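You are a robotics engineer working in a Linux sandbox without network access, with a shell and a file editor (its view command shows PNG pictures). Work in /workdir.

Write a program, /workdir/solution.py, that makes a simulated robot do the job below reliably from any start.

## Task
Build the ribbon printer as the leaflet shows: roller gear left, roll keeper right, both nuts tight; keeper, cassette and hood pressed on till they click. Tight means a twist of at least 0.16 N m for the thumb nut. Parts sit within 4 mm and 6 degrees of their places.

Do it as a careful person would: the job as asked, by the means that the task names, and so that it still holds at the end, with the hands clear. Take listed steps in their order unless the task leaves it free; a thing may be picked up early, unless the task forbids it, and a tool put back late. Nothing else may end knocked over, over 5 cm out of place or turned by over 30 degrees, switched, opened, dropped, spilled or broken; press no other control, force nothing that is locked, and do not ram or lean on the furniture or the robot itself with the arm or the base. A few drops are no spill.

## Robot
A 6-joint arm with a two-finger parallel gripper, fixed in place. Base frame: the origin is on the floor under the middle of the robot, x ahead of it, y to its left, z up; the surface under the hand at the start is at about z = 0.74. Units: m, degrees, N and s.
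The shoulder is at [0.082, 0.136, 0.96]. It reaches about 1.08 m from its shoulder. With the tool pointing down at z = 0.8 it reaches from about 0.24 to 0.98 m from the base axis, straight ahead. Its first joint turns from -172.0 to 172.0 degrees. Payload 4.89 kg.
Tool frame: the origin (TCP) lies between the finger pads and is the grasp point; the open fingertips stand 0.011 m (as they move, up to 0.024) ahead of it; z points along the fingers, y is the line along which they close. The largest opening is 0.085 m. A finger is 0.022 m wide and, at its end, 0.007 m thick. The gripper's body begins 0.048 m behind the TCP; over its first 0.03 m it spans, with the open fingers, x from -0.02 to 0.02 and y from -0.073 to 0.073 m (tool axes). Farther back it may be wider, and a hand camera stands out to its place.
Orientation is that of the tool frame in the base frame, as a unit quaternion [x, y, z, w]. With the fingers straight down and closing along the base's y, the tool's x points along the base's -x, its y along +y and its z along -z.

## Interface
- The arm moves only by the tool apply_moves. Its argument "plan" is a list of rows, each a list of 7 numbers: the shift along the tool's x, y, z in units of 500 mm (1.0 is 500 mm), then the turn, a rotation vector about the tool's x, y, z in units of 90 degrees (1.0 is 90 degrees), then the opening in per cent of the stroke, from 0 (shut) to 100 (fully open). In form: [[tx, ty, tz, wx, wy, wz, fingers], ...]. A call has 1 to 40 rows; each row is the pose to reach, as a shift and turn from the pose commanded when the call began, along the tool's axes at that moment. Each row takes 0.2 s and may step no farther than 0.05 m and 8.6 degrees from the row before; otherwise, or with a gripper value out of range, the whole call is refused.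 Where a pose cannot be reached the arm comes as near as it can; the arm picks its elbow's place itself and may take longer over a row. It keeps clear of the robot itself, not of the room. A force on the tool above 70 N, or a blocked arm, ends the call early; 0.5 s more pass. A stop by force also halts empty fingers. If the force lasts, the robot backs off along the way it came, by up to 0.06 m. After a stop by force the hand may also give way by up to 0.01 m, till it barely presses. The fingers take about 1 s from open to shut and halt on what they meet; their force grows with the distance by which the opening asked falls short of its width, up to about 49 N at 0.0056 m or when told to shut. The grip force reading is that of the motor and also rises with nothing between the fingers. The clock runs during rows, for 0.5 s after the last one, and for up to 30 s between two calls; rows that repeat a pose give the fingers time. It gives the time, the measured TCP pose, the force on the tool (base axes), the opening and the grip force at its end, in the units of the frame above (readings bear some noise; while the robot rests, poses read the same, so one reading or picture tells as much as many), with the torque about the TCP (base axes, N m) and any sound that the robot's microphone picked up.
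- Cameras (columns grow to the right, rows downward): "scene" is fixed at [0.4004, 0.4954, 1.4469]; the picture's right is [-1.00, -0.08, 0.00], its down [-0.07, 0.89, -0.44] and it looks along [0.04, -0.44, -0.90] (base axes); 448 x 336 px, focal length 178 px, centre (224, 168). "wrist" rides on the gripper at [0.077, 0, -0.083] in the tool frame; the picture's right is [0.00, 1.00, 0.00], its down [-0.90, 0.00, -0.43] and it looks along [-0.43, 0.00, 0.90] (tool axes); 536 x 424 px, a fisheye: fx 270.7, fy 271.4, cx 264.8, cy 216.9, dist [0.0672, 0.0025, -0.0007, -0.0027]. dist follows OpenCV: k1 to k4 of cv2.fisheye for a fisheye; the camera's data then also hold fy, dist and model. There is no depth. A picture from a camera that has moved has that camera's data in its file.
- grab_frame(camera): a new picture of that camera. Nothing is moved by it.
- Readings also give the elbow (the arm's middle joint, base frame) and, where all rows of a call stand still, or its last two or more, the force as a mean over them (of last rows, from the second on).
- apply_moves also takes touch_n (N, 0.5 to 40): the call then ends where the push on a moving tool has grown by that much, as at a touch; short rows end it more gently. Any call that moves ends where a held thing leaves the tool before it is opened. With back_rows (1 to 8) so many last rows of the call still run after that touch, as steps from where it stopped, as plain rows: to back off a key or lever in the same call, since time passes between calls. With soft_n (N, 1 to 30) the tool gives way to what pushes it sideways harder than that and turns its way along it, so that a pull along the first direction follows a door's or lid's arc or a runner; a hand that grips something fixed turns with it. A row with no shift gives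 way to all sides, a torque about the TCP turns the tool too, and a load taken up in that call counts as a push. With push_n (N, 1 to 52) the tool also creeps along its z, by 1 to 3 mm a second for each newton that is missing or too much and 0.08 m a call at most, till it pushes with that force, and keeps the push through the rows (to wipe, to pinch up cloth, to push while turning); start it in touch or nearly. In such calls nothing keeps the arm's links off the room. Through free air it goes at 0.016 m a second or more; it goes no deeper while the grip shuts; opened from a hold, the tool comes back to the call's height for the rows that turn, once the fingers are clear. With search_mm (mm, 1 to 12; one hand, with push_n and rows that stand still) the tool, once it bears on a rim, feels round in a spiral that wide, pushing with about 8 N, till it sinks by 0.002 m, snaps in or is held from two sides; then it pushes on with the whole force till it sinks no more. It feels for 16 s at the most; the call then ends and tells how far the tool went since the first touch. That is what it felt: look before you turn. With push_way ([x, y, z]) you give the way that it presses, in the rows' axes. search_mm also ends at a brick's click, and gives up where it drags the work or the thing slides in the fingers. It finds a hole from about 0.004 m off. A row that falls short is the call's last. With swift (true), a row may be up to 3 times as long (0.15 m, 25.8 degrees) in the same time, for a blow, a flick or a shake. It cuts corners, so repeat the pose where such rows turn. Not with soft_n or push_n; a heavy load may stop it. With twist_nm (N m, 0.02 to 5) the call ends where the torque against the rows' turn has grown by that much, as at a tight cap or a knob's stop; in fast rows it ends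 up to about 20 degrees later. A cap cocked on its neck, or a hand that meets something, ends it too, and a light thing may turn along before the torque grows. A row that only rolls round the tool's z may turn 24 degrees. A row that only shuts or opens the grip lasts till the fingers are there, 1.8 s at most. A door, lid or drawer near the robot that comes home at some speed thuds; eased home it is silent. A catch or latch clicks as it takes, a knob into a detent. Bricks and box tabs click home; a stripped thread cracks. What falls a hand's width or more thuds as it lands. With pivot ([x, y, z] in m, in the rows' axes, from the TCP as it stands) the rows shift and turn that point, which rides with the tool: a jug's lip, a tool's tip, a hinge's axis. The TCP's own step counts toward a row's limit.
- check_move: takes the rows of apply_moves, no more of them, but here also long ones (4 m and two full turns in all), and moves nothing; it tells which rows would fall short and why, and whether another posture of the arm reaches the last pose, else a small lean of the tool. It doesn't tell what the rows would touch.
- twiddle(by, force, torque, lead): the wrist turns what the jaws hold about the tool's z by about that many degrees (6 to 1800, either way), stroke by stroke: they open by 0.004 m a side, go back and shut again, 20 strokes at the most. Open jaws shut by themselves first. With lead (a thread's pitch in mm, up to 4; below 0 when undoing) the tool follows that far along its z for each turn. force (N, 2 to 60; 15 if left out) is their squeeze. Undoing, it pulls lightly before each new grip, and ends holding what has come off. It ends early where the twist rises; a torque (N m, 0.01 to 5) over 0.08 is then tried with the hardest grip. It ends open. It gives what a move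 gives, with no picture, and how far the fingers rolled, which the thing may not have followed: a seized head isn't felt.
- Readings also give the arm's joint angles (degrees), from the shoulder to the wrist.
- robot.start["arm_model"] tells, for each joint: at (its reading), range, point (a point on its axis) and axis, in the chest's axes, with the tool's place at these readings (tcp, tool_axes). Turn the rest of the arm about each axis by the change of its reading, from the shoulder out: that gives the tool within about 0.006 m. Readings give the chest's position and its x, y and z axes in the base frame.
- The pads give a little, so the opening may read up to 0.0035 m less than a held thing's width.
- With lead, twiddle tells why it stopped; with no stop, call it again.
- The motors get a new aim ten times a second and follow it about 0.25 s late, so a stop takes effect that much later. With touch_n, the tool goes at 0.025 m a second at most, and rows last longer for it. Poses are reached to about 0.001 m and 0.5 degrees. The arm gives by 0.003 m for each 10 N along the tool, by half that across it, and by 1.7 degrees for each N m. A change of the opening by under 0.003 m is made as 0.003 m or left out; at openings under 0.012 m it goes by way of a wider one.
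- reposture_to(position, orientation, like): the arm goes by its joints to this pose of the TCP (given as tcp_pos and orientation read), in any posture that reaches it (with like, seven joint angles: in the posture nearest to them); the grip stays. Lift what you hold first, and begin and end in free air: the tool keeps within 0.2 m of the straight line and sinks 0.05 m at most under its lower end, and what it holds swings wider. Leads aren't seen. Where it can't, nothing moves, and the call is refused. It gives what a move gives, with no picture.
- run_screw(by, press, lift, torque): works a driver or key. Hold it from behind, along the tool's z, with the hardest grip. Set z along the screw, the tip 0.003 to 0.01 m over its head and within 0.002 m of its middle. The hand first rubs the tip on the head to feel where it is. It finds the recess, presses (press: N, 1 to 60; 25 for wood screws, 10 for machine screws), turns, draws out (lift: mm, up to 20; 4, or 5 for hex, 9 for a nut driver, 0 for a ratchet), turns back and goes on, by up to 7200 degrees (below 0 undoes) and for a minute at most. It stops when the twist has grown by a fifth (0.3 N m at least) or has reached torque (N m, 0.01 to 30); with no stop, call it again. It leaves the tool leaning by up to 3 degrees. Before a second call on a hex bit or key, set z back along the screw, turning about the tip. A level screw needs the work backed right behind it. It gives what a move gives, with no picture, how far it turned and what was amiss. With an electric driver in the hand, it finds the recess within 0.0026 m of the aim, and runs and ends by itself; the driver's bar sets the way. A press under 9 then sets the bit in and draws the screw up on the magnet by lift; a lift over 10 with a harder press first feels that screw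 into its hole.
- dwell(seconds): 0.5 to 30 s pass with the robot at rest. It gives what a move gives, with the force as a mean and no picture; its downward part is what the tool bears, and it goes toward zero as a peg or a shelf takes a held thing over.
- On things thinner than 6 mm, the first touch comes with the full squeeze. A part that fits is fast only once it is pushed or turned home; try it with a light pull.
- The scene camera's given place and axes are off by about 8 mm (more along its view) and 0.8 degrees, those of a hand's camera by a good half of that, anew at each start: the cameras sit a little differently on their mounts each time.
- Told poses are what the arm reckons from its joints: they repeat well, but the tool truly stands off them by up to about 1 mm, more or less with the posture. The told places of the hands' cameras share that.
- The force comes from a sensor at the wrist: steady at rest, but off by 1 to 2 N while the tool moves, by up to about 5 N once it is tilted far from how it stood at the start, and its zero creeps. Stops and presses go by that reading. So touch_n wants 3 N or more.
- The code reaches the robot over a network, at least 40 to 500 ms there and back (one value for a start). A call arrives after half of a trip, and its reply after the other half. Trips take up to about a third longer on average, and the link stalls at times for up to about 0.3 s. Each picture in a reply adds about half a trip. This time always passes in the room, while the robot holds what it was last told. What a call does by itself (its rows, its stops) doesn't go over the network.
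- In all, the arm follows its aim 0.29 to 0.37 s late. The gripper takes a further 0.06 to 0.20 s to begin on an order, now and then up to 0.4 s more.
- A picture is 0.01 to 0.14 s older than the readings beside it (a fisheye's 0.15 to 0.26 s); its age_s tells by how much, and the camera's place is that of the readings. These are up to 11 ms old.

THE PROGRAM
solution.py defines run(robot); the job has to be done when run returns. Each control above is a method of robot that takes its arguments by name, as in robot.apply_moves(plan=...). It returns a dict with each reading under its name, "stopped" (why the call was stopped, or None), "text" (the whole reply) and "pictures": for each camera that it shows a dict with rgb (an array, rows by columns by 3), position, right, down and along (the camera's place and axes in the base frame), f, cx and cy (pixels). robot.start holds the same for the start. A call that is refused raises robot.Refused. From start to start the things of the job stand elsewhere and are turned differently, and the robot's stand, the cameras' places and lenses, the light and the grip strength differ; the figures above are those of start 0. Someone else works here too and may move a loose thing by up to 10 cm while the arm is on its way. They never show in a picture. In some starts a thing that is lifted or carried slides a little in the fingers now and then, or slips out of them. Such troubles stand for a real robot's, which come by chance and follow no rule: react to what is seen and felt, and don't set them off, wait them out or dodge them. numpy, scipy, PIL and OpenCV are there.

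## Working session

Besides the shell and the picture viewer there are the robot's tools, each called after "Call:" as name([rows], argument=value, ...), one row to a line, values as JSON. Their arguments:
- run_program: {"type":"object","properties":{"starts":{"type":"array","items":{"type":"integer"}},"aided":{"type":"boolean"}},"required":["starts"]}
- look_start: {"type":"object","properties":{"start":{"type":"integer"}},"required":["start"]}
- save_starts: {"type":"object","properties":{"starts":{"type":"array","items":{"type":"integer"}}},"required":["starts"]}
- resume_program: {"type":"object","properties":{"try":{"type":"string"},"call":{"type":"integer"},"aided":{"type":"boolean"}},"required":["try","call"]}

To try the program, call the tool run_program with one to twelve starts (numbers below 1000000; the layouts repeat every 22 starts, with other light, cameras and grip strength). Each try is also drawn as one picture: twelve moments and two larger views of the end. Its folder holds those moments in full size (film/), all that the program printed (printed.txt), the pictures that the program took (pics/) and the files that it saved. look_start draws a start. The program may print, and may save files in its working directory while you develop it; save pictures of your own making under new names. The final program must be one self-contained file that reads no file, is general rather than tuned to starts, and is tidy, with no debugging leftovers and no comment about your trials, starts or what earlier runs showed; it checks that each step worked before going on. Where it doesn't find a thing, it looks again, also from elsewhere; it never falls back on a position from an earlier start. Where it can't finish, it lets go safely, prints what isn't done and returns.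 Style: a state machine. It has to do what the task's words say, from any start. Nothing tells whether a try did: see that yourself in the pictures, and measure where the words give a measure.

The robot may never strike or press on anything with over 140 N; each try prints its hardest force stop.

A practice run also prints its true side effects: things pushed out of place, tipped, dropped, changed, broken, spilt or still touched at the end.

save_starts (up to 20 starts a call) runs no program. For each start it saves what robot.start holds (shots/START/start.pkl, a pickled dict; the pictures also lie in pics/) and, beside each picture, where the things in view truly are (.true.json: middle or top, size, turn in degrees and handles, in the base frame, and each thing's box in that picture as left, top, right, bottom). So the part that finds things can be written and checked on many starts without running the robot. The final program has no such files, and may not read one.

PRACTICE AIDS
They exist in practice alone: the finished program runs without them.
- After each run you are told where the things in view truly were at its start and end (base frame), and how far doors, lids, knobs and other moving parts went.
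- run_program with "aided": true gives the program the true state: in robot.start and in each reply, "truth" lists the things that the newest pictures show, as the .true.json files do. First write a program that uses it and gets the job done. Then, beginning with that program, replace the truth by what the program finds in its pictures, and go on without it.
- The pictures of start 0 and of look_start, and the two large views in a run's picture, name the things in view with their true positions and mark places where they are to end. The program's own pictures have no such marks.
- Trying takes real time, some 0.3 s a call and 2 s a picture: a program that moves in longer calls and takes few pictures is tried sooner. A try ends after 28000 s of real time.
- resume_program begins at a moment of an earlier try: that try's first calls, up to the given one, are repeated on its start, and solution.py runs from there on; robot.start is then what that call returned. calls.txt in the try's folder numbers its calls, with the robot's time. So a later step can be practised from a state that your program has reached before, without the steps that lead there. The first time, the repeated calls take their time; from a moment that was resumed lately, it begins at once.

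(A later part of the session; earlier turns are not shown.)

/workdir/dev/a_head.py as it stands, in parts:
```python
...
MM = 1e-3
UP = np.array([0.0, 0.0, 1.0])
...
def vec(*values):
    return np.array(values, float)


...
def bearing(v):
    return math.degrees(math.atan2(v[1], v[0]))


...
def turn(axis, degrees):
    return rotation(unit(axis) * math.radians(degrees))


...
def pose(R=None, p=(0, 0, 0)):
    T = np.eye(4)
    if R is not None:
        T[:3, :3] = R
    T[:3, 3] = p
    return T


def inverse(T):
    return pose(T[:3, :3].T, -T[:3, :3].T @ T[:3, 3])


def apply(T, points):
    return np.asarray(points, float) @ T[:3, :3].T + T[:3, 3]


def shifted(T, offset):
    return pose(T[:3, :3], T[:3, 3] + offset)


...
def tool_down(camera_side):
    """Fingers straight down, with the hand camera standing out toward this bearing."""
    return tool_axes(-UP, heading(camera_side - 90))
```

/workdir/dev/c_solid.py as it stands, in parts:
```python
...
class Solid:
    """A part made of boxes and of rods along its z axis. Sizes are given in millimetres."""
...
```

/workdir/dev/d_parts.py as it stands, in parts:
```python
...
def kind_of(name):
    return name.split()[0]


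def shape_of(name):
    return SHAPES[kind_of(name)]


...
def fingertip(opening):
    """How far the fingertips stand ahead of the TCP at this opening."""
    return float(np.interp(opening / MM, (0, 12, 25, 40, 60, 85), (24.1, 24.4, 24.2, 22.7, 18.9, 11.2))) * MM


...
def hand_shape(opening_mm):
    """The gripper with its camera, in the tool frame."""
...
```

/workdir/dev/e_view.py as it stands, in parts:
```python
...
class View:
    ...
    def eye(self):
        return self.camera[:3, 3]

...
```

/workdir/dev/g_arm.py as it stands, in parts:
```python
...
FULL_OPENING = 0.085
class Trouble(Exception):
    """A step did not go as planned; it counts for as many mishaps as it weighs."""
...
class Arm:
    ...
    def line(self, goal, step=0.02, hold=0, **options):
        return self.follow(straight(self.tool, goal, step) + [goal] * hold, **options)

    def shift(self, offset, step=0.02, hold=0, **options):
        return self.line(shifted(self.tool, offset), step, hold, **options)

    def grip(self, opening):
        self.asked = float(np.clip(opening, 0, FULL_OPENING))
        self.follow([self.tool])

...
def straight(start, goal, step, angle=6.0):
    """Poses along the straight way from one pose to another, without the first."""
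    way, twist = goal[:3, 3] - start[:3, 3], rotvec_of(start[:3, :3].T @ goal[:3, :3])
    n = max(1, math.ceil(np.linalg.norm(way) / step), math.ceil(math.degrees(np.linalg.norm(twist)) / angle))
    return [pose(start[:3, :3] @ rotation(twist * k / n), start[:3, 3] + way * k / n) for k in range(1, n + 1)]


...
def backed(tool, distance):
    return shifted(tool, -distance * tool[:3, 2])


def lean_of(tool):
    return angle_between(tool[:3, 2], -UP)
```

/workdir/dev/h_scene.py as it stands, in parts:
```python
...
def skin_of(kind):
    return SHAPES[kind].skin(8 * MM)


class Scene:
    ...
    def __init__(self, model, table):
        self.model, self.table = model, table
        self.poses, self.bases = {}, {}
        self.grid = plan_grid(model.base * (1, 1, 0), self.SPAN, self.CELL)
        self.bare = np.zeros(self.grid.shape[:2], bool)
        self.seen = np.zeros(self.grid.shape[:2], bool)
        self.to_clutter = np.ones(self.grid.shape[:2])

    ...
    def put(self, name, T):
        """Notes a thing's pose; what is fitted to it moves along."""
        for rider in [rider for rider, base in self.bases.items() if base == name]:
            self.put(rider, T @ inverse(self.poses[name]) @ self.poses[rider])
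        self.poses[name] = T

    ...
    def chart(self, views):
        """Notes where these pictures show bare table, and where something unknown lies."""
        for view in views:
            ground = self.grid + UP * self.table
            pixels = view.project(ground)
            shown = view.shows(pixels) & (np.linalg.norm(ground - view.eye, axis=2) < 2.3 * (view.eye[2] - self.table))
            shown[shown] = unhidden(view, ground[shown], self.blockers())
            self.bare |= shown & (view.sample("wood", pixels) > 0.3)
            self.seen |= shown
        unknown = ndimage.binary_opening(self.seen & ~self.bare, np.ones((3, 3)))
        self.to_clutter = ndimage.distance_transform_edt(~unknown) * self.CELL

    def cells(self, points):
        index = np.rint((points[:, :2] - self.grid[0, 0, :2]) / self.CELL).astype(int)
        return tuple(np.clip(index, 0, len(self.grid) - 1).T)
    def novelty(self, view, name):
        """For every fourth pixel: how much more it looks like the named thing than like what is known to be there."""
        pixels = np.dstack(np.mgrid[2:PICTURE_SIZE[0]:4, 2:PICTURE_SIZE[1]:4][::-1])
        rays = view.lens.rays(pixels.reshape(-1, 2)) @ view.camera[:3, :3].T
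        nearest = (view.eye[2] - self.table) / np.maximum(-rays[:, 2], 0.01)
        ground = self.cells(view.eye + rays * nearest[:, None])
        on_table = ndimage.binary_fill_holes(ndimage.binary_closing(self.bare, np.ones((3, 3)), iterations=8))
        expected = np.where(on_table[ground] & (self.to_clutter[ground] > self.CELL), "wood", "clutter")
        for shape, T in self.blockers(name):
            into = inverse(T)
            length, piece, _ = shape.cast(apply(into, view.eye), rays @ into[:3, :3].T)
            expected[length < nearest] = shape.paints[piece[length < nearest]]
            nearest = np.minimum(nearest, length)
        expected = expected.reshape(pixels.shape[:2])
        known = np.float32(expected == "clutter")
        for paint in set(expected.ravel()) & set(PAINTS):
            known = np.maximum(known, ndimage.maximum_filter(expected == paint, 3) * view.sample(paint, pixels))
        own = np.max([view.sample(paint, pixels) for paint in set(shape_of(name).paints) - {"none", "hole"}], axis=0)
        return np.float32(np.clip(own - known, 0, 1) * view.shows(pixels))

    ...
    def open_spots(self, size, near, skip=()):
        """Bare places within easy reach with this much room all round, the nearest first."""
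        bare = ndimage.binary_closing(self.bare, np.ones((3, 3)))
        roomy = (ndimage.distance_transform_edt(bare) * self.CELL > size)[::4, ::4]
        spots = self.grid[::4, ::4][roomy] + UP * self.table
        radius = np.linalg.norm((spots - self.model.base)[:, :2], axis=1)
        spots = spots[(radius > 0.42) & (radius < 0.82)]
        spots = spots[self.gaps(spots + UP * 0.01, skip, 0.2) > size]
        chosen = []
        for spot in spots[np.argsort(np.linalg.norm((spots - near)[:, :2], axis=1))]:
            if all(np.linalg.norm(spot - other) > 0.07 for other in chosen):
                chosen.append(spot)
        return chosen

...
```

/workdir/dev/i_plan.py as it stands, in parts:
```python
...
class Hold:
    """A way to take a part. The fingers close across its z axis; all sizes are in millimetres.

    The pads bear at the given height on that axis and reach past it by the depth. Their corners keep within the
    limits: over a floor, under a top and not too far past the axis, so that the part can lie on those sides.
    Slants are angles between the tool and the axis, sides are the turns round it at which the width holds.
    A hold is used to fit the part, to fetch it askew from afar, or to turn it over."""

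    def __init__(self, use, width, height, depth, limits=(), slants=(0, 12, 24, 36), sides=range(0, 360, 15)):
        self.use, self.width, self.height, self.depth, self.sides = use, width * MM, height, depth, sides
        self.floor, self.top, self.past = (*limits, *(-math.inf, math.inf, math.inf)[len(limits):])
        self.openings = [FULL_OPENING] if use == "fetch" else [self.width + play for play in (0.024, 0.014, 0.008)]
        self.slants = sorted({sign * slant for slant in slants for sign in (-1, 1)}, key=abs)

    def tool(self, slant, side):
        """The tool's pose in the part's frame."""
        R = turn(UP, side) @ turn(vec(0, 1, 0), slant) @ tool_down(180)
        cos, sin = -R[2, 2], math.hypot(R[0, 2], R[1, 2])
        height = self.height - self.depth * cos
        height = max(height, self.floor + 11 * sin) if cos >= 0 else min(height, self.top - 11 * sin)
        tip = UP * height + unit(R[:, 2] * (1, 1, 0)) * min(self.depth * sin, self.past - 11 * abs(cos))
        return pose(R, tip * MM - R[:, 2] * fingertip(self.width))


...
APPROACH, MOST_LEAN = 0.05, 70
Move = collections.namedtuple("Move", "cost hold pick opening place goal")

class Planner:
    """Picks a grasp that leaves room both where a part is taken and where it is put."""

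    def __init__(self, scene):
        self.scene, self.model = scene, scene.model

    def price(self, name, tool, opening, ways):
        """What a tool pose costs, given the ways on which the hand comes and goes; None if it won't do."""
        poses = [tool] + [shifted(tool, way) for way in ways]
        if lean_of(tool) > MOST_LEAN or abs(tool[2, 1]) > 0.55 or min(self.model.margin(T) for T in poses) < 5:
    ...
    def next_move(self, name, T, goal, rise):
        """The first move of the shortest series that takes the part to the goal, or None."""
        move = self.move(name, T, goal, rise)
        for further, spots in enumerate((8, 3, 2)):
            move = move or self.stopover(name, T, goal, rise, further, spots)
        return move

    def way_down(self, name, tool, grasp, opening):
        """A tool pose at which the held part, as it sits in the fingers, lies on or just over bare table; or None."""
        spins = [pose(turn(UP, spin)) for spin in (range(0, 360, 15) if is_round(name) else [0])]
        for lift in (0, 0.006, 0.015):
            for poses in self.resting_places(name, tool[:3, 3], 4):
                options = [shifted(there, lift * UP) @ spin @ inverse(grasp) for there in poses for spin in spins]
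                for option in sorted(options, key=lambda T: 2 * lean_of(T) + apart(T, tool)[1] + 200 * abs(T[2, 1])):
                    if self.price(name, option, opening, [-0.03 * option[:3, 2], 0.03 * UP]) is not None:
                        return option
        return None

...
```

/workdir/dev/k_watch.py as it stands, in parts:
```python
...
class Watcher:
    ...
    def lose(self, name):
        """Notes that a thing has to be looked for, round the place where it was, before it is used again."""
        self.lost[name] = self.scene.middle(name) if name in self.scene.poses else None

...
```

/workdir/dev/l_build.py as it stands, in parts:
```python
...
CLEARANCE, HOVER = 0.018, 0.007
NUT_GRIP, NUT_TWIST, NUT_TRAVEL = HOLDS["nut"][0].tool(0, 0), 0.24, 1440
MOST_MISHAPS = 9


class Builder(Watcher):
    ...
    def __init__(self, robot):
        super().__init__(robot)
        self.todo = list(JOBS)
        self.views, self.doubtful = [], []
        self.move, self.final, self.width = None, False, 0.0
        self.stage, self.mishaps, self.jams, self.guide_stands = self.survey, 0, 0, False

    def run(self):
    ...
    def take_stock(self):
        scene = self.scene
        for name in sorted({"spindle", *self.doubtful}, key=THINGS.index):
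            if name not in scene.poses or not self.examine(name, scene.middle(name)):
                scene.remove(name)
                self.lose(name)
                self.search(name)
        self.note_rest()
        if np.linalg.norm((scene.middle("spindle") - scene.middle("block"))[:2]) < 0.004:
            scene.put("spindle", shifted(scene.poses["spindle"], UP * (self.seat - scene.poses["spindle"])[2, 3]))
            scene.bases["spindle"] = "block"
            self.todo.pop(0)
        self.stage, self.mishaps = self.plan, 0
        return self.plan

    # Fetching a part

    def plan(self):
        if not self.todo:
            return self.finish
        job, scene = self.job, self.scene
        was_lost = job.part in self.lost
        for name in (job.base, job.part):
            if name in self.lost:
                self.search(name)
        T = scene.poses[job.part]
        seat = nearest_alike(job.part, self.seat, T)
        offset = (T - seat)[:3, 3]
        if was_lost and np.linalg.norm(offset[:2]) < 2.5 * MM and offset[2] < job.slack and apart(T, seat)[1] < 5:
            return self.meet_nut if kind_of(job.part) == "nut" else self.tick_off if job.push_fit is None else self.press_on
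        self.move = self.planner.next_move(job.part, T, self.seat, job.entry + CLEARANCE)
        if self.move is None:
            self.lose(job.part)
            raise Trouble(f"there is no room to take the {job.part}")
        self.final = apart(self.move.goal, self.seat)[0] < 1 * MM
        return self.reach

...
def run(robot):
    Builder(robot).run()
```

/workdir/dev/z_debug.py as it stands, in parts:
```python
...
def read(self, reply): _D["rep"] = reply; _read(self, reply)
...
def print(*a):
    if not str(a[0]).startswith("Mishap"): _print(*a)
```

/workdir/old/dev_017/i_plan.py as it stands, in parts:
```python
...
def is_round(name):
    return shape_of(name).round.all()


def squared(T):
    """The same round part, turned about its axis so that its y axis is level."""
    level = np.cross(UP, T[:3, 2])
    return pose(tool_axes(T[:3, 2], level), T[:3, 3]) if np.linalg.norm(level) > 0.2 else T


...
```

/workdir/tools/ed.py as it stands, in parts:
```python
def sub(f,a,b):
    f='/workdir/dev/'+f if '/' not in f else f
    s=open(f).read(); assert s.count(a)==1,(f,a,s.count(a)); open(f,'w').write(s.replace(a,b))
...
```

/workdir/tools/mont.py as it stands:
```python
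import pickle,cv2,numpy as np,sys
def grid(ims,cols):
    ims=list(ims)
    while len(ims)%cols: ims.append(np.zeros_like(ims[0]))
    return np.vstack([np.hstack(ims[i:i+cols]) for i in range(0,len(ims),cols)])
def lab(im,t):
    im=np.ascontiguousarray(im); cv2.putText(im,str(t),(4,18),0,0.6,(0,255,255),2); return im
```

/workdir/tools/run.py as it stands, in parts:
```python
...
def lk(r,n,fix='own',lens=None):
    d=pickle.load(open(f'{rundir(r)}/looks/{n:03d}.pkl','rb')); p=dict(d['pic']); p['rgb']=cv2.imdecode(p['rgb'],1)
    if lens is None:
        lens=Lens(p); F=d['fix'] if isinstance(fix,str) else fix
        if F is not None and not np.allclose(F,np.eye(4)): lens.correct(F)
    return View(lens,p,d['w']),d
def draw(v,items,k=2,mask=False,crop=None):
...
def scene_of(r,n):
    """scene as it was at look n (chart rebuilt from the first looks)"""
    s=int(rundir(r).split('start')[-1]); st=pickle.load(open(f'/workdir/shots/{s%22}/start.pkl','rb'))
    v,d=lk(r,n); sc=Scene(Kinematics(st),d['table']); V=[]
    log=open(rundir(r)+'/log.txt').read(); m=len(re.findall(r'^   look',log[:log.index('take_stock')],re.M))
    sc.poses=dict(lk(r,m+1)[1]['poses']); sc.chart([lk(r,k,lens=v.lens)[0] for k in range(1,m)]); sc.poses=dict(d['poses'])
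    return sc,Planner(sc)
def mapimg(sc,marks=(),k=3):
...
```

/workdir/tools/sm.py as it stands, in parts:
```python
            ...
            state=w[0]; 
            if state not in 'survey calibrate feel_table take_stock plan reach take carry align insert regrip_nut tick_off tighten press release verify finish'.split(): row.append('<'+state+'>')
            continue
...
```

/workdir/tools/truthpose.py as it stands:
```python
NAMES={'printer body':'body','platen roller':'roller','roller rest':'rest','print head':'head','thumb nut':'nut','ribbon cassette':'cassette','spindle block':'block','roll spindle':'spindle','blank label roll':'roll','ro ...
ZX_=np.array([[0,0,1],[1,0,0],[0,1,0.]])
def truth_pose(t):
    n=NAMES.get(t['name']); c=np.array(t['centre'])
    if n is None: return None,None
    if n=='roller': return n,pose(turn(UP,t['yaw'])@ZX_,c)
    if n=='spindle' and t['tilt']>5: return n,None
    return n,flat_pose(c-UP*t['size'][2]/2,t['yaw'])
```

View /workdir/out/a.png

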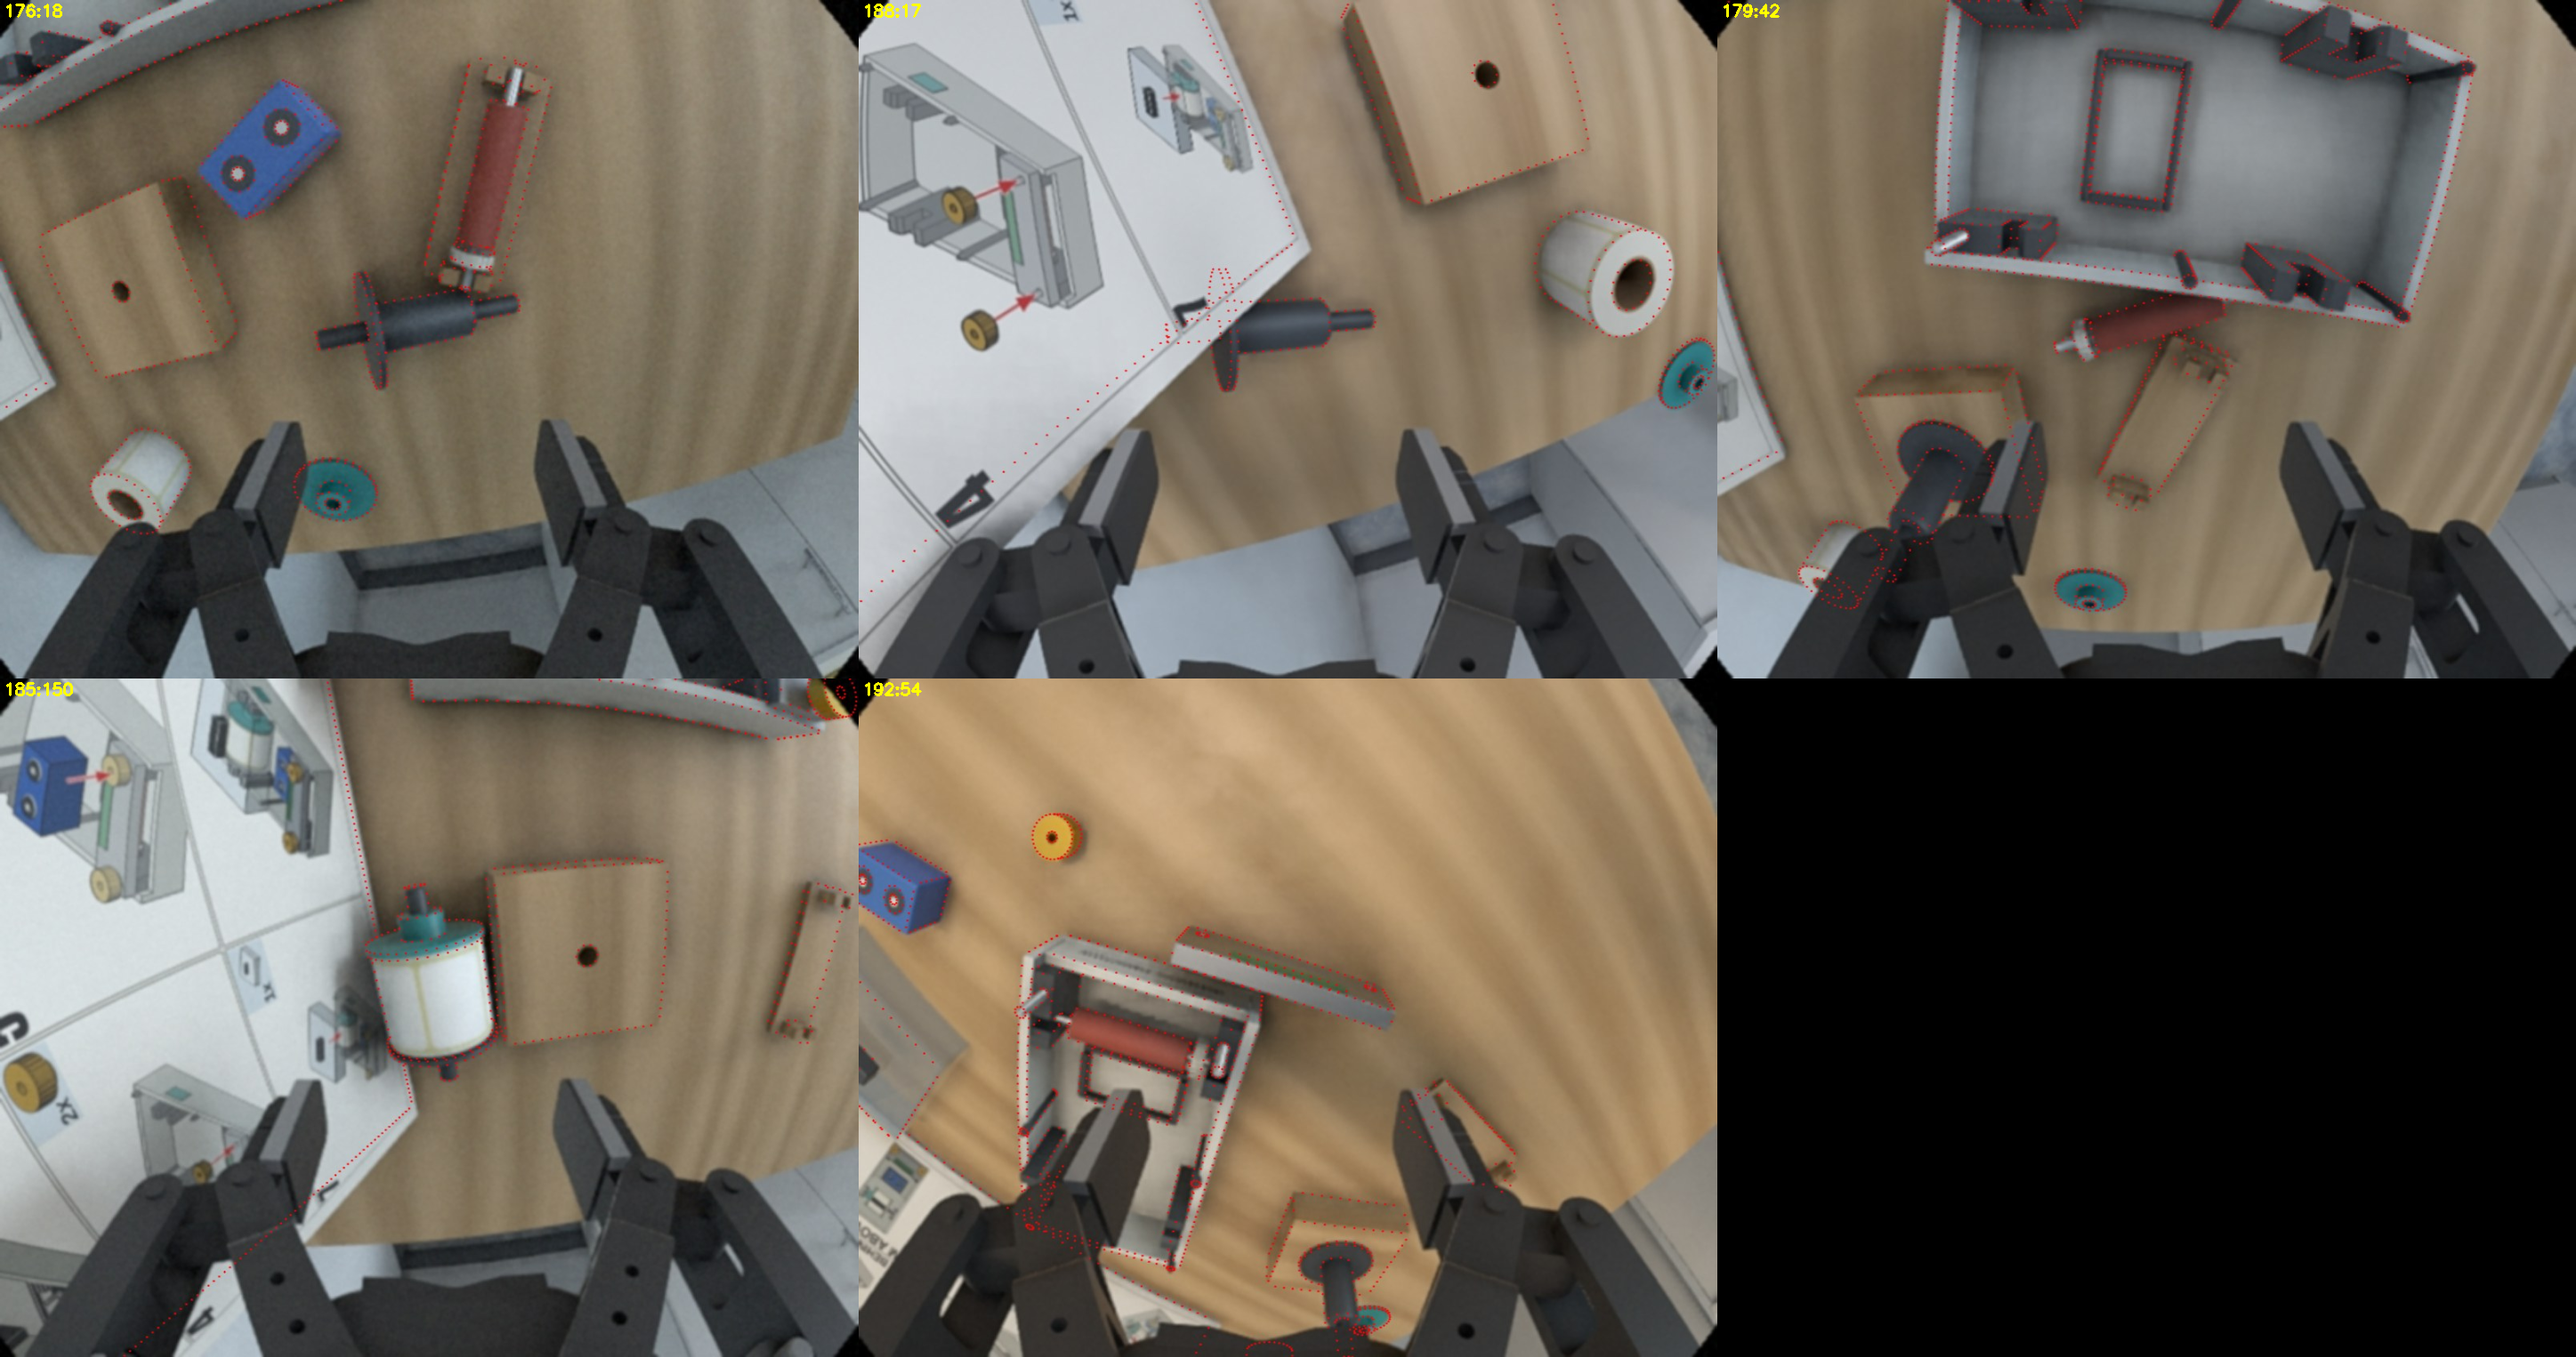

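```bash
cd /workdir; cp -r dev old/dev_022; cat dev/c_solid.py; cat dev/f_find.py | sed -n 1,60p; cat tools/ed.py
```

```text
# ---------------------------------------------------------------- shapes

class Solid:
    """A part made of boxes and of rods along its z axis. Sizes are given in millimetres."""

    def __init__(self, *pieces):
        self.pieces = list(pieces)
        self.paints = np.array([p[0] for p in pieces] + ["none"])
        self.round = np.array([p[1] for p in pieces])
        self.middle = np.array([p[2] for p in pieces]) * MM
        self.half = np.array([p[3] for p in pieces]) * MM
        self.low = (self.middle - self.half).min(axis=0)
        self.high = (self.middle + self.half).max(axis=0)
        self.centre = (self.low + self.high) / 2
        self.corners = np.array(list(itertools.product(*zip(self.low, self.high))))
        self.radius = np.linalg.norm(self.high - self.centre)

    def distance(self, points):
        """Signed distance of points (in the part's frame) from the part."""
        d = np.abs(points[:, None, :] - self.middle)
        gap = d - self.half
        gap[:, self.round, 0] = np.hypot(d[:, self.round, 0], d[:, self.round, 1]) - self.half[self.round, 0]
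        gap[:, self.round, 1] = -1.0
        return (np.linalg.norm(np.maximum(gap, 0), axis=2) + np.minimum(gap.max(axis=2), 0)).min(axis=1)

    def cast(self, eye, rays):
        """For each ray from the eye: how far it runs, the piece it meets (-1 for none) and the face."""
        o = (eye - self.middle)[None]
        d = np.where(np.abs(rays) < 1e-9, 1e-9, rays)[:, None, :]
        a, b = (-self.half - o) / d, (self.half - o) / d
        near, far = np.minimum(a, b), np.maximum(a, b)
        if self.round.any():
            o2, d2 = o[:, self.round, :2], d[:, :, :2]
            qa, qb = (d2 ** 2).sum(2), (o2 * d2).sum(2)
            root = qb ** 2 - qa * ((o2 ** 2).sum(2) - self.half[self.round, 0] ** 2)
            width = np.where(root > 0, np.sqrt(np.abs(root)), -1.0)
            near[:, self.round, :2] = ((-qb - width) / qa)[..., None]
            far[:, self.round, :2] = ((-qb + width) / qa)[..., None]
        enter = near.max(axis=2)
        enter[(enter > far.min(axis=2)) | (enter < 0)] = np.inf
        piece, rows = enter.argmin(axis=1), np.arange(len(rays))
        length = enter[rows, piece]
        return length, np.where(np.isfinite(length), piece, -1), near[rows, piece].argmax(axis=1)

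    def outline(self, eye, step):
        """Points, with their tangents, on all the edges that could show from the eye."""
        points, tangents = [], []

        def line(a, b):
            length = np.linalg.norm(b - a)
            n = int(length / step)
            if n >= 2:
                points.append(a + (b - a) * ((np.arange(n - 1) + 1.0) / n)[:, None])
                tangents.append(np.tile((b - a) / length, (n - 1, 1)))

        for is_round, middle, half in zip(self.round, self.middle, self.half):
            e = eye - middle
            ends = [np.sign(e[2])] if half[2] < 0.2 * MM else [-1, 1]
            if is_round:
                n = max(10, int(2 * math.pi * half[0] / step))
                angle = (np.arange(n) + 0.5) * 2 * math.pi / n
                out = np.column_stack([np.cos(angle), np.sin(angle), np.zeros(n)])
                for end in ends:
                    shown = (out @ e > half[0]) | (end * e[2] > half[2])
                    points.append(middle + out[shown] * half[0] + UP * end * half[2])
                    tangents.append(np.cross(UP, out[shown]))
                if math.hypot(e[0], e[1]) > half[0]:
                    spread = math.degrees(math.acos(half[0] / math.hypot(e[0], e[1])))
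                    for side in (-spread, spread):
                        foot = middle + heading(bearing(e) + side) * half[0]
                        line(foot - UP * half[2], foot + UP * half[2])
                continue
            for i, j, k in ((0, 1, 2), (1, 0, 2), (2, 0, 1)):
                for sj, sk in itertools.product((-1, 1), ends if k == 2 else (-1, 1)):
                    if sj * e[j] > half[j] or sk * e[k] > half[k]:
                        a = np.zeros(3)
                        a[i], a[j], a[k] = -1, sj, sk
                        b = a.copy()
                        b[i] = 1
                        line(middle + a * half, middle + b * half)
        return np.vstack(points), np.vstack(tangents)

    def edges(self, eye, step):
        """The edges that do show: points, tangents and the paint on their left and right."""
        points, tangents = self.outline(eye, step)
        sight = points - eye
        across = np.cross(sight, tangents)
        size = np.linalg.norm(across, axis=1, keepdims=True)
        across *= 0.15 * MM / (size + 1e-12)
        (l1, p1, f1), (l2, p2, f2) = self.cast(eye, sight + across), self.cast(eye, sight - across)
        depth = np.linalg.norm(sight, axis=1)
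        l1, l2 = np.minimum(l1, 9.0), np.minimum(l2, 9.0)
        seen = ((np.maximum(l1, l2) - 1) * depth > -2 * MM) & ((np.minimum(l1, l2) - 1) * depth > -8 * MM)
        differs = (self.paints[p1] != self.paints[p2]) | (f1 != f2) | (np.abs(l1 - l2) * depth > 3 * MM)
        painted = (self.paints[p1] != "none") | (self.paints[p2] != "none")
        keep = seen & differs & painted & (size[:, 0] > 0.25 * depth)
        return points[keep], tangents[keep], self.paints[p1[keep]], self.paints[p2[keep]]

    def probes(self, eye, count):
        """Points spread over the part as seen from the eye and over a fringe round it, with their paints."""
        ahead = unit(self.centre - eye)
        longest = np.eye(3)[np.argsort(self.high - self.low)[::-1]]
        across = next(unit(np.cross(ahead, axis)) for axis in longest if abs(axis @ ahead) < 0.8)
        axes = np.array([across, np.cross(ahead, across)])
        sight = self.corners - eye
        flat = sight @ axes.T / np.maximum(sight @ ahead, 0.02)[:, None]
        middle, half = (flat.max(axis=0) + flat.min(axis=0)) / 2, np.ptp(flat, axis=0) / 2
        step = 2 * math.sqrt(half.prod()) / count
        grid = np.stack(np.meshgrid(*[np.arange(-h - 3 * step, h + 3 * step, step) for h in half]), axis=-1)
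        rays = ahead + (middle + grid.reshape(-1, 2)) @ axes
        length, piece, _ = self.cast(eye, rays)
        gap, nearest = ndimage.distance_transform_edt((piece < 0).reshape(grid.shape[:2]), return_indices=True)
        length = length.reshape(gap.shape)[tuple(nearest)].ravel()
        keep = (gap.ravel() < 3.1) & np.isfinite(length)
        return eye + rays[keep] * length[keep, None], self.paints[piece[keep]]

    def skin(self, step):
        """Points spread over the faces of all pieces."""
        points = []
        for is_round, middle, half in zip(self.round, self.middle, self.half):
            spans = [np.linspace(-1, 1, 2 + int(2 * h / step)) for h in half]
            grid = np.array(list(itertools.product(*spans)))
            grid = grid[np.abs(grid).max(axis=1) > 0.999]
            if is_round:
                reach = np.abs(grid[:, :2]).max(axis=1) / np.maximum(np.hypot(grid[:, 0], grid[:, 1]), 1e-9)
                grid[:, :2] *= reach[:, None]
            points.append(middle + grid * half)
        points = np.vstack(points)
        return points[self.distance(points) > -1 * MM]


def box(paint, x, y, z):
    spans = np.sort([x, y, z], axis=1)
    return paint, False, spans.mean(axis=1), (spans[:, 1] - spans[:, 0]) / 2


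def rod(paint, radius, z, x=0.0, y=0.0):
    return paint, True, vec(x, y, (z[0] + z[1]) / 2), vec(radius, radius, abs(z[1] - z[0]) / 2)


def spot(paint, radius, z, x=0.0, y=0.0, proud=0.05):
    return rod(paint, radius, (z - abs(proud), z + abs(proud)), x, y)


# ---------------------------------------------------------------- finding things

def stance(name, tilt=0.0, lift=0.0, about=(1, 0, 0)):
    """The thing's pose over a point of the table, tipped about a level axis and resting on its lowest point."""
    R = turn(about, tilt)
    shape = SHAPES[name]
    foot = (shape.skin(4 * MM) @ R.T)[:, 2].min() if tilt else 0.0
    return pose(R, UP * (lift * MM - foot) - (R @ shape.centre) * (1, 1, 0))


class Looks:
    """What to look for: the ways a thing may stand, the turns worth trying and the paints that give it away.

    Cues are paints with the size (mm) of their patches; the ring is a paint round a dark hole, with its radius."""

    def __init__(self, stances, turns, cues, height, roam, ring=None):
        self.stances, self.turns, self.cues, self.ring = stances, turns, cues, ring
        self.height, self.roam = height * MM, roam * MM


LOOKS = {
    "body": Looks([stance("body")], range(0, 360, 12), {"shell": 45, "dark": 45}, 20, 45),
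    "roller": Looks([stance("roller", 90, 9), stance("roller", 90)], range(0, 360, 10), {"red": 18}, 19, 9),
    "head": Looks([stance("head")], range(0, 360, 10), {"green": 16, "steel": 22}, 11, 14),
    "nut": Looks([stance("nut")], [0], {"brass": 7}, 12, 5),
    "cassette": Looks([stance("cassette")], range(0, 180, 10), {"blue": 18}, 20, 12),
    "block": Looks([stance("block")], (0, 30, 60), {"hole": 3}, 28, 3, ("wood", 15)),
    "spindle": Looks([stance("spindle", tilt) for tilt in (0, 48, 62, 76, 90, 107)], range(0, 360, 12),
                     {"dark": 16, "wood": 40}, 35, 30),
    "roll": Looks([stance("roll")], [0], {"hole": 9}, 49, 10, ("white", 20)),
    "keeper": Looks([stance("keeper")], [0], {"teal": 16}, 4, 8),
    "reel": Looks([stance("reel", 90)], range(0, 360, 12), {"white": 18, "teal": 30}, 29, 24),
    "hood": Looks([stance("hood")], range(0, 180, 10), {"dark": 11, "glass": 28}, 44, 12),
}


def plan_grid(middle, radius, cell):
    steps = np.arange(-radius, radius + cell / 2, cell)
    return np.dstack([*np.meshgrid(steps, steps, indexing="ij"), np.zeros((len(steps),) * 2)]) + middle


def likely_spots(view, looks, table, near, within, most):
    """Places on the table where the picture shows the thing's telling paints."""
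    cell = max(2, min(looks.cues.values()) / 4) * MM
    grid = plan_grid(vec(near[0], near[1], table + looks.height), within, cell)
    pixels = view.project(grid)
    shown = view.shows(pixels) & (np.linalg.norm(grid - view.eye, axis=2) < 2.2 * (view.eye[2] - table))
    merit = np.ones(shown.shape)
    for paint, blur in looks.cues.items():
        merit *= ndimage.gaussian_filter(view.sample(paint, pixels) * shown, blur * MM / cell)
    if looks.ring:
        paint, radius = looks.ring
        maps = np.dstack([view.sample(paint, pixels), pick(view.tones, pixels)[..., 0]])
        ring = np.array([np.roll(maps, np.rint(heading(a)[:2] * radius * MM / cell).astype(int), (0, 1))
                         for a in range(0, 360, 30)])
        dip = cv2.blur(np.clip(np.sort(ring[..., 1], axis=0)[1] - maps[..., 1], 0, 1), (3, 3))
        merit *= dip * ring[..., 0].mean(axis=0) ** 3
    size = 1 + int(2 * max(8, min(looks.cues.values())) * MM / cell)
def sub(f,a,b):
    f='/workdir/dev/'+f if '/' not in f else f
    s=open(f).read(); assert s.count(a)==1,(f,a,s.count(a)); open(f,'w').write(s.replace(a,b))
def between(f,a,b,new):
    f='/workdir/dev/'+f if '/' not in f else f
    s=open(f).read(); i=s.index(a); j=s.index(b,i); open(f,'w').write(s[:i]+new+s[j:])
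```

```bash
cd /workdir; cat > /tmp/e.py <<'EOF'
exec(open('/workdir/tools/ed.py').read())
sub('i_plan.py','''    A hold is used to fit the part, to fetch it askew from afar, or to turn it over."""''',
'''    A hold is used to fit the part, to fetch it askew from afar, to turn it over, or to tug it into the open."""''')
sub('i_plan.py','''class Planner:
''','''def pinches(name, T):
    """Wherever a part shows two opposite faces to fingers from above: how awkward it is, the tool's pose, the width."""
    middle, found = apply(T, shape_of(name).centre), []
    skin = apply(T, shape_of(name).skin(2 * MM)) - middle
    level = min((squared(T) if is_round(name) else T)[:3, :3].T, key=lambda axis: abs(axis[2]))
    standing = is_round(name) and abs(T[2, 2]) > 0.98
    for yaw, lean in itertools.product(range(0, 360, 30 if standing else 90), (0, 18, -18, 36, -36)):
        R = tool_down(bearing(level) + yaw) @ turn(vec(0, 1, 0), lean)
        x, y, z = (skin @ R).T
        for beside in np.arange(x.min() - 4 * MM, x.max() + 5 * MM, 4 * MM):
            on_pad = [np.abs(x - beside) < half for half in (11 * MM, 7 * MM)]
            for tip in z[on_pad[0]].min(initial=1) + np.arange(5, 34, 4) * MM:
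                whole, core = y[on_pad[0] & (z < tip)], y[on_pad[1] & (z < tip - 4 * MM)]
                if len(core) > 3 and max(2 * MM, np.ptp(whole) - 1 * MM) < np.ptp(core) < 0.075:
                    width = np.ptp(whole)
                    place = middle + R @ (beside, whole.min() + width / 2, tip - fingertip(width))
                    found.append((abs(beside) / 0.01 + abs(lean) / 12 + 20 / math.sqrt(len(core)), pose(R, place), width))
    return sorted(found, key=lambda f: f[0])


class Planner:
''')
sub('i_plan.py','''    def way_down(self''','''    def tug(self, name, T):
        """A move that draws a hemmed-in part to a bare spot as it lies, at the height of its place; or None."""
        scene, skin = self.scene, apply(T, skin_of(kind_of(name)))
        ways = [(spot - scene.middle(name)) * (1, 1, 0) + lift * UP for lift in (0.002, 0.02, 0.045, 0.075)
                for spot in scene.open_spots(shape_of(name).radius + 0.025, scene.middle(name), (name,))[:6]]
        clear = []
        for way in ways:
            up = pose(p=way * UP)
            path = straight(np.eye(4), up, 0.006) + straight(up, pose(p=way), 0.006)
            gaps = np.array([scene.gaps(apply(step, skin), (name,), 3 * MM).min() for step in [np.eye(4)] + path])
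            if (gaps > np.maximum.accumulate(gaps) - 2 * MM).all():
                clear.append((way, path))
        for cost, tool, width in pinches(name, T) if clear else ():
            for opening in (width + 0.014, width + 0.007):
                if opening > FULL_OPENING or self.price(None, tool, opening, [-APPROACH * tool[:3, 2]]) is None:
                    continue
                for way, path in clear:
                    if self.price(name, tool, width, [step[:3, 3] for step in path[::2]]) is not None:
                        return Move(cost, Hold("tug", width / MM, 0, 0), tool, opening, shifted(tool, way), shifted(T, way))
        return None

    def way_down(self''')
sub('l_build.py','''        self.move = self.planner.next_move(job.part, T, self.seat, job.entry + CLEARANCE)
        if self.move is None:
            self.lose(job.part)
            raise Trouble(f"there is no room to take the {job.part}")
''','''        self.move = self.planner.next_move(job.part, T, self.seat, job.entry + CLEARANCE) or self.planner.tug(job.part, T)
        if self.move is None:
            self.lose(job.part)
            raise Trouble(f"there is no room to take the {job.part}", weight=4)
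''')
sub('l_build.py','''            return self.finish
        job, scene = self.job, self.scene
''','''            return self.finish
        job, scene = self.job, self.scene
        self.attempts += 1
        if self.attempts > MOST_ATTEMPTS:
            return self.give_up
''')
sub('l_build.py','''MOST_MISHAPS = 9
''','''MOST_MISHAPS, MOST_ATTEMPTS = 9, 20
''')
sub('l_build.py','''        self.stage, self.mishaps, self.jams, self.guide_stands = self.survey, 0, 0, False
''','''        self.stage, self.guide_stands = self.survey, False
        self.mishaps = self.attempts = self.jams = 0
''')
sub('l_build.py','''        self.todo.pop(0)
        self.mishaps = 0
''','''        self.todo.pop(0)
        self.mishaps = self.attempts = 0
''')
sub('l_build.py','''            return self.plan
        return self.take

''','''            return self.plan
        return self.tug if self.move.hold.use == "tug" else self.take

    def tug(self):
        """Draws a hemmed-in part into the open by whatever the fingers can get at, and has it looked for there."""
        arm, scene, name, move = self.arm, self.scene, self.job.part, self.move
        arm.line(backed(move.pick, 0.035), hold=1)
        if arm.line(move.pick, 0.005, hold=2, touch_n=6):
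            arm.grip(move.hold.width - 0.008)
            grasp = inverse(arm.tool) @ scene.poses[name]
            if arm.shift((move.place - move.pick)[2, 3] * UP, 0.005, touch_n=15):
                arm.line(move.place, 0.005, touch_n=15)
            arm.shift((scene.table - arm.tool[2, 3]) * UP, 0.003, touch_n=4)
            scene.put(name, arm.tool @ grasp)
            arm.grip(move.opening)
        arm.line(backed(arm.tool, APPROACH), 0.012, hold=2)
        self.lose(name)
        return self.plan

''')
EOF
python /tmp/e.py; sed -i 's/ reach take / reach tug take /' dev/states.txt
cat > /tmp/t1.py <<'EOF'
exec(open('/workdir/tools/run.py').read())
ims=[]
for r,n,name in (('022_start176',19,'spindle'),('022_start188',18,'spindle'),('022_start179',43,'roller'),('022_start185',151,'reel'),('022_start192',55,'head')):
    sc,pl=scene_of(r,n); T=sc.poses[name]; t=time.time()
    P=pinches(name,T); t1=time.time()-t
    m=pl.tug(name,T)
    print(r,name,len(P),round(t1,1),round(time.time()-t,1),None if m is None else (round(m.cost,1),round(m.hold.width*1000,1),round(m.opening*1000),round(lean_of(m.pick)),apply(inverse(T),apply(m.pick,(0,0,fingertip(m.hold.width))))*1000,(m.place-m.pick)[:3,3]*1000))
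    if m:
        v,d=lk(r,n-1); ims.append(draw(v,[(shape_of(name),T),(shape_of(name),m.goal,(0,255,0)),(Solid(*[p for p in hand_shape(round(m.opening*1000)).pieces if p[0]=='pad']),m.pick,(255,255,0))],1))
while len(ims)%3: ims.append(ims[0]*0)
cv2.imwrite('/workdir/out/a.png',np.vstack([np.hstack(ims[i:i+3]) for i in range(0,len(ims),3)]))
EOF
python /tmp/t1.py
```

```text
022_start176 spindle 997 0.1 0.6 (np.float64(1.6), np.float64(24.0), 38, 0, array([ 0.312, -8.929, 51.558]), array([-91.431,  41.964,   2.   ]))
022_start188 spindle 985 0.1 1.2 (np.float64(2.7), np.float64(24.0), 31, 0, array([ 0.2  , -5.3  , 67.126]), array([ 116.743, -466.666,   45.   ]))
022_start179 roller 1492 0.1 5.0 (np.float64(5.6), np.float64(19.9), 34, 18, array([ -0.   ,   0.278, -27.027]), array([-114.616,   80.823,   45.   ]))
022_start185 reel 1387 0.2 1.9 (np.float64(1.0), np.float64(56.0), 70, 0, array([-1., 12., 52.]), array([-399.863, -278.588,   75.   ]))
022_start192 head 2265 0.1 0.6 (np.float64(1.6), np.float64(11.1), 18, 0, array([-3.946,  0.888,  5.53 ]), array([ 71.102, -42.749,   2.   ]))
```

```bash
cd /workdir; cat > /tmp/t2.py <<'EOF'
exec(open('/workdir/tools/run.py').read())
ims=[]
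for r,n,name in (('022_start188',18,'spindle'),('022_start185',151,'reel')):
    sc,pl=scene_of(r,n); T=sc.poses[name]
    S=sc.open_spots(shape_of(name).radius + 0.025, sc.middle(name), (name,)); print(np.array(S)[:6,:2])
    im=mapimg(sc,S); ims.append(im)
h=max(i.shape[0] for i in ims)
cv2.imwrite('/workdir/out/b.png',np.hstack([np.pad(i,((0,h-i.shape[0]),(0,0),(0,0))) for i in ims]))
EOF
python /tmp/t2.py
```

```text
[[0.51 0.37]
 [0.39 0.35]
 [0.59 0.39]
 [0.67 0.39]
 [0.45 0.31]
 [0.55 0.31]]
[[ 0.49 -0.39]
 [ 0.43 -0.33]
 [ 0.53 -0.61]
 [ 0.47 -0.57]
 [ 0.47 -0.65]
 [ 0.43 -0.71]]
```

View /workdir/out/b.png

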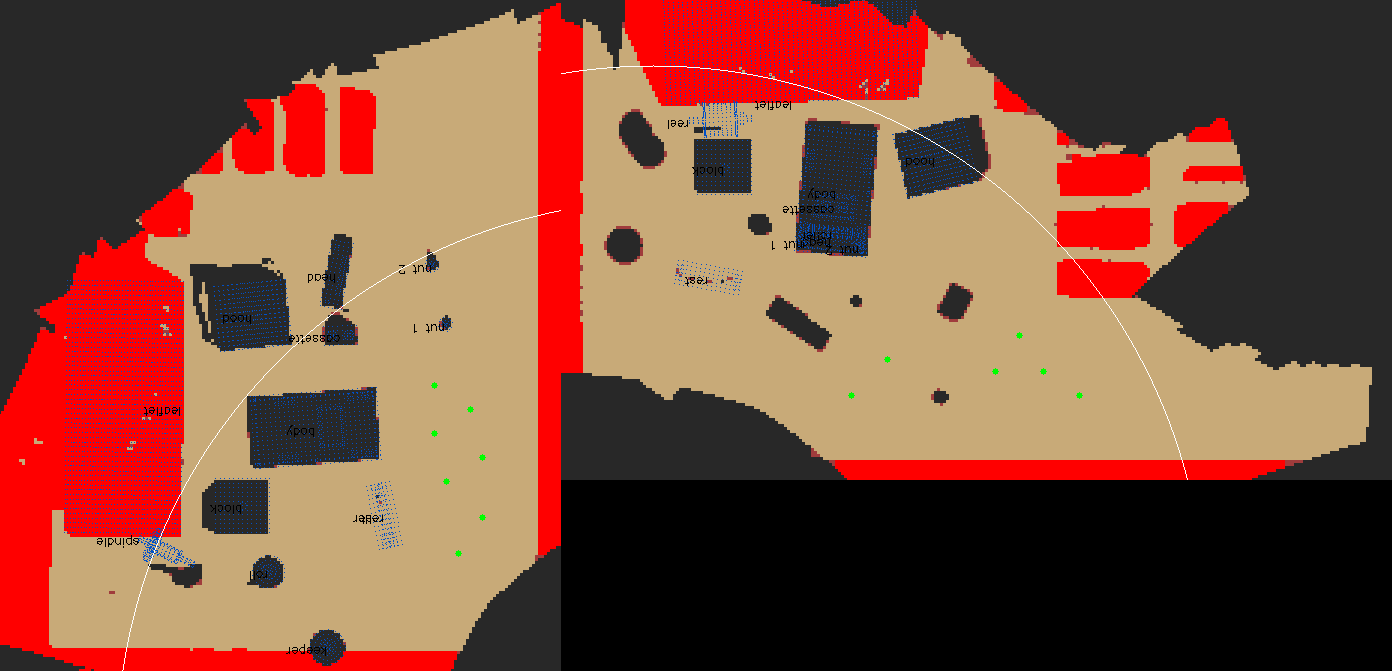

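```bash
cd /workdir; cat > /tmp/e.py <<'EOF'
exec(open('/workdir/tools/ed.py').read())
sub('h_scene.py','''        self.seen = np.zeros(self.grid.shape[:2], bool)
''','''        self.seen, self.clear = self.bare.copy(), self.bare.copy()
''')
sub('h_scene.py','''        """Notes where these pictures show bare table, and where something unknown lies."""''',
'''        """Notes where these pictures show bare table, where something unknown lies, and where nothing unknown does."""''')
sub('h_scene.py','''        self.to_clutter = ndimage.distance_transform_edt(~unknown) * self.CELL
''','''        self.to_clutter = ndimage.distance_transform_edt(~unknown) * self.CELL
        on_table = ndimage.binary_fill_holes(ndimage.binary_closing(self.bare, np.ones((3, 3)), iterations=8))
        self.clear = on_table & (self.to_clutter > self.CELL)
''')
sub('h_scene.py','''        on_table = ndimage.binary_fill_holes(ndimage.binary_closing(self.bare, np.ones((3, 3)), iterations=8))
        expected = np.where(on_table[ground] & (self.to_clutter[ground] > self.CELL), "wood", "clutter")
''','''        expected = np.where(self.clear[ground], "wood", "clutter")
''')
sub('h_scene.py','''        bare = ndimage.binary_closing(self.bare, np.ones((3, 3)))
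        roomy = (ndimage.distance_transform_edt(bare) * self.CELL > size)[::4, ::4]
''','''        roomy = (ndimage.distance_transform_edt(self.clear) * self.CELL > size)[::4, ::4]
''')
sub('i_plan.py','''        ways = [(spot - scene.middle(name)) * (1, 1, 0) + lift * UP for lift in (0.002, 0.02, 0.045, 0.075)
                for spot in scene.open_spots(shape_of(name).radius + 0.025, scene.middle(name), (name,))[:6]]
        clear = []
        for way in ways:
''','''        spots = scene.open_spots(shape_of(name).radius + 0.02, scene.middle(name), (name,))[:8]
        ways = [(spot - scene.middle(name)) * (1, 1, 0) + lift * UP for spot in spots for lift in (0.002, 0.03, 0.05, 0.08)]
        clear = []
        for way in sorted(ways, key=lambda way: np.linalg.norm(way) + 2 * way[2]):
''')
EOF
python /tmp/e.py; python /tmp/t1.py
```

```text
022_start176 spindle 997 0.1 0.9 (np.float64(1.6), np.float64(24.0), 38, 0, array([ 0.312, -8.929, 51.558]), array([-91.431,  41.964,   2.   ]))
022_start188 spindle 985 0.1 1.4 (np.float64(2.7), np.float64(24.0), 31, 0, array([ 0.2  , -5.3  , 67.126]), array([  96.743, -466.666,   30.   ]))
022_start179 roller 1492 0.1 4.9 (np.float64(5.6), np.float64(19.9), 34, 18, array([ -0.   ,   0.278, -27.027]), array([-114.616,   60.823,   50.   ]))
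022_start185 reel 1387 0.2 1.4 (np.float64(1.0), np.float64(56.0), 70, 0, array([-1., 12., 52.]), array([-159.863,  121.412,   30.   ]))
022_start192 head 2265 0.1 0.6 (np.float64(1.6), np.float64(11.1), 18, 0, array([-3.946,  0.888,  5.53 ]), array([ -8.898, -62.749,   2.   ]))
```

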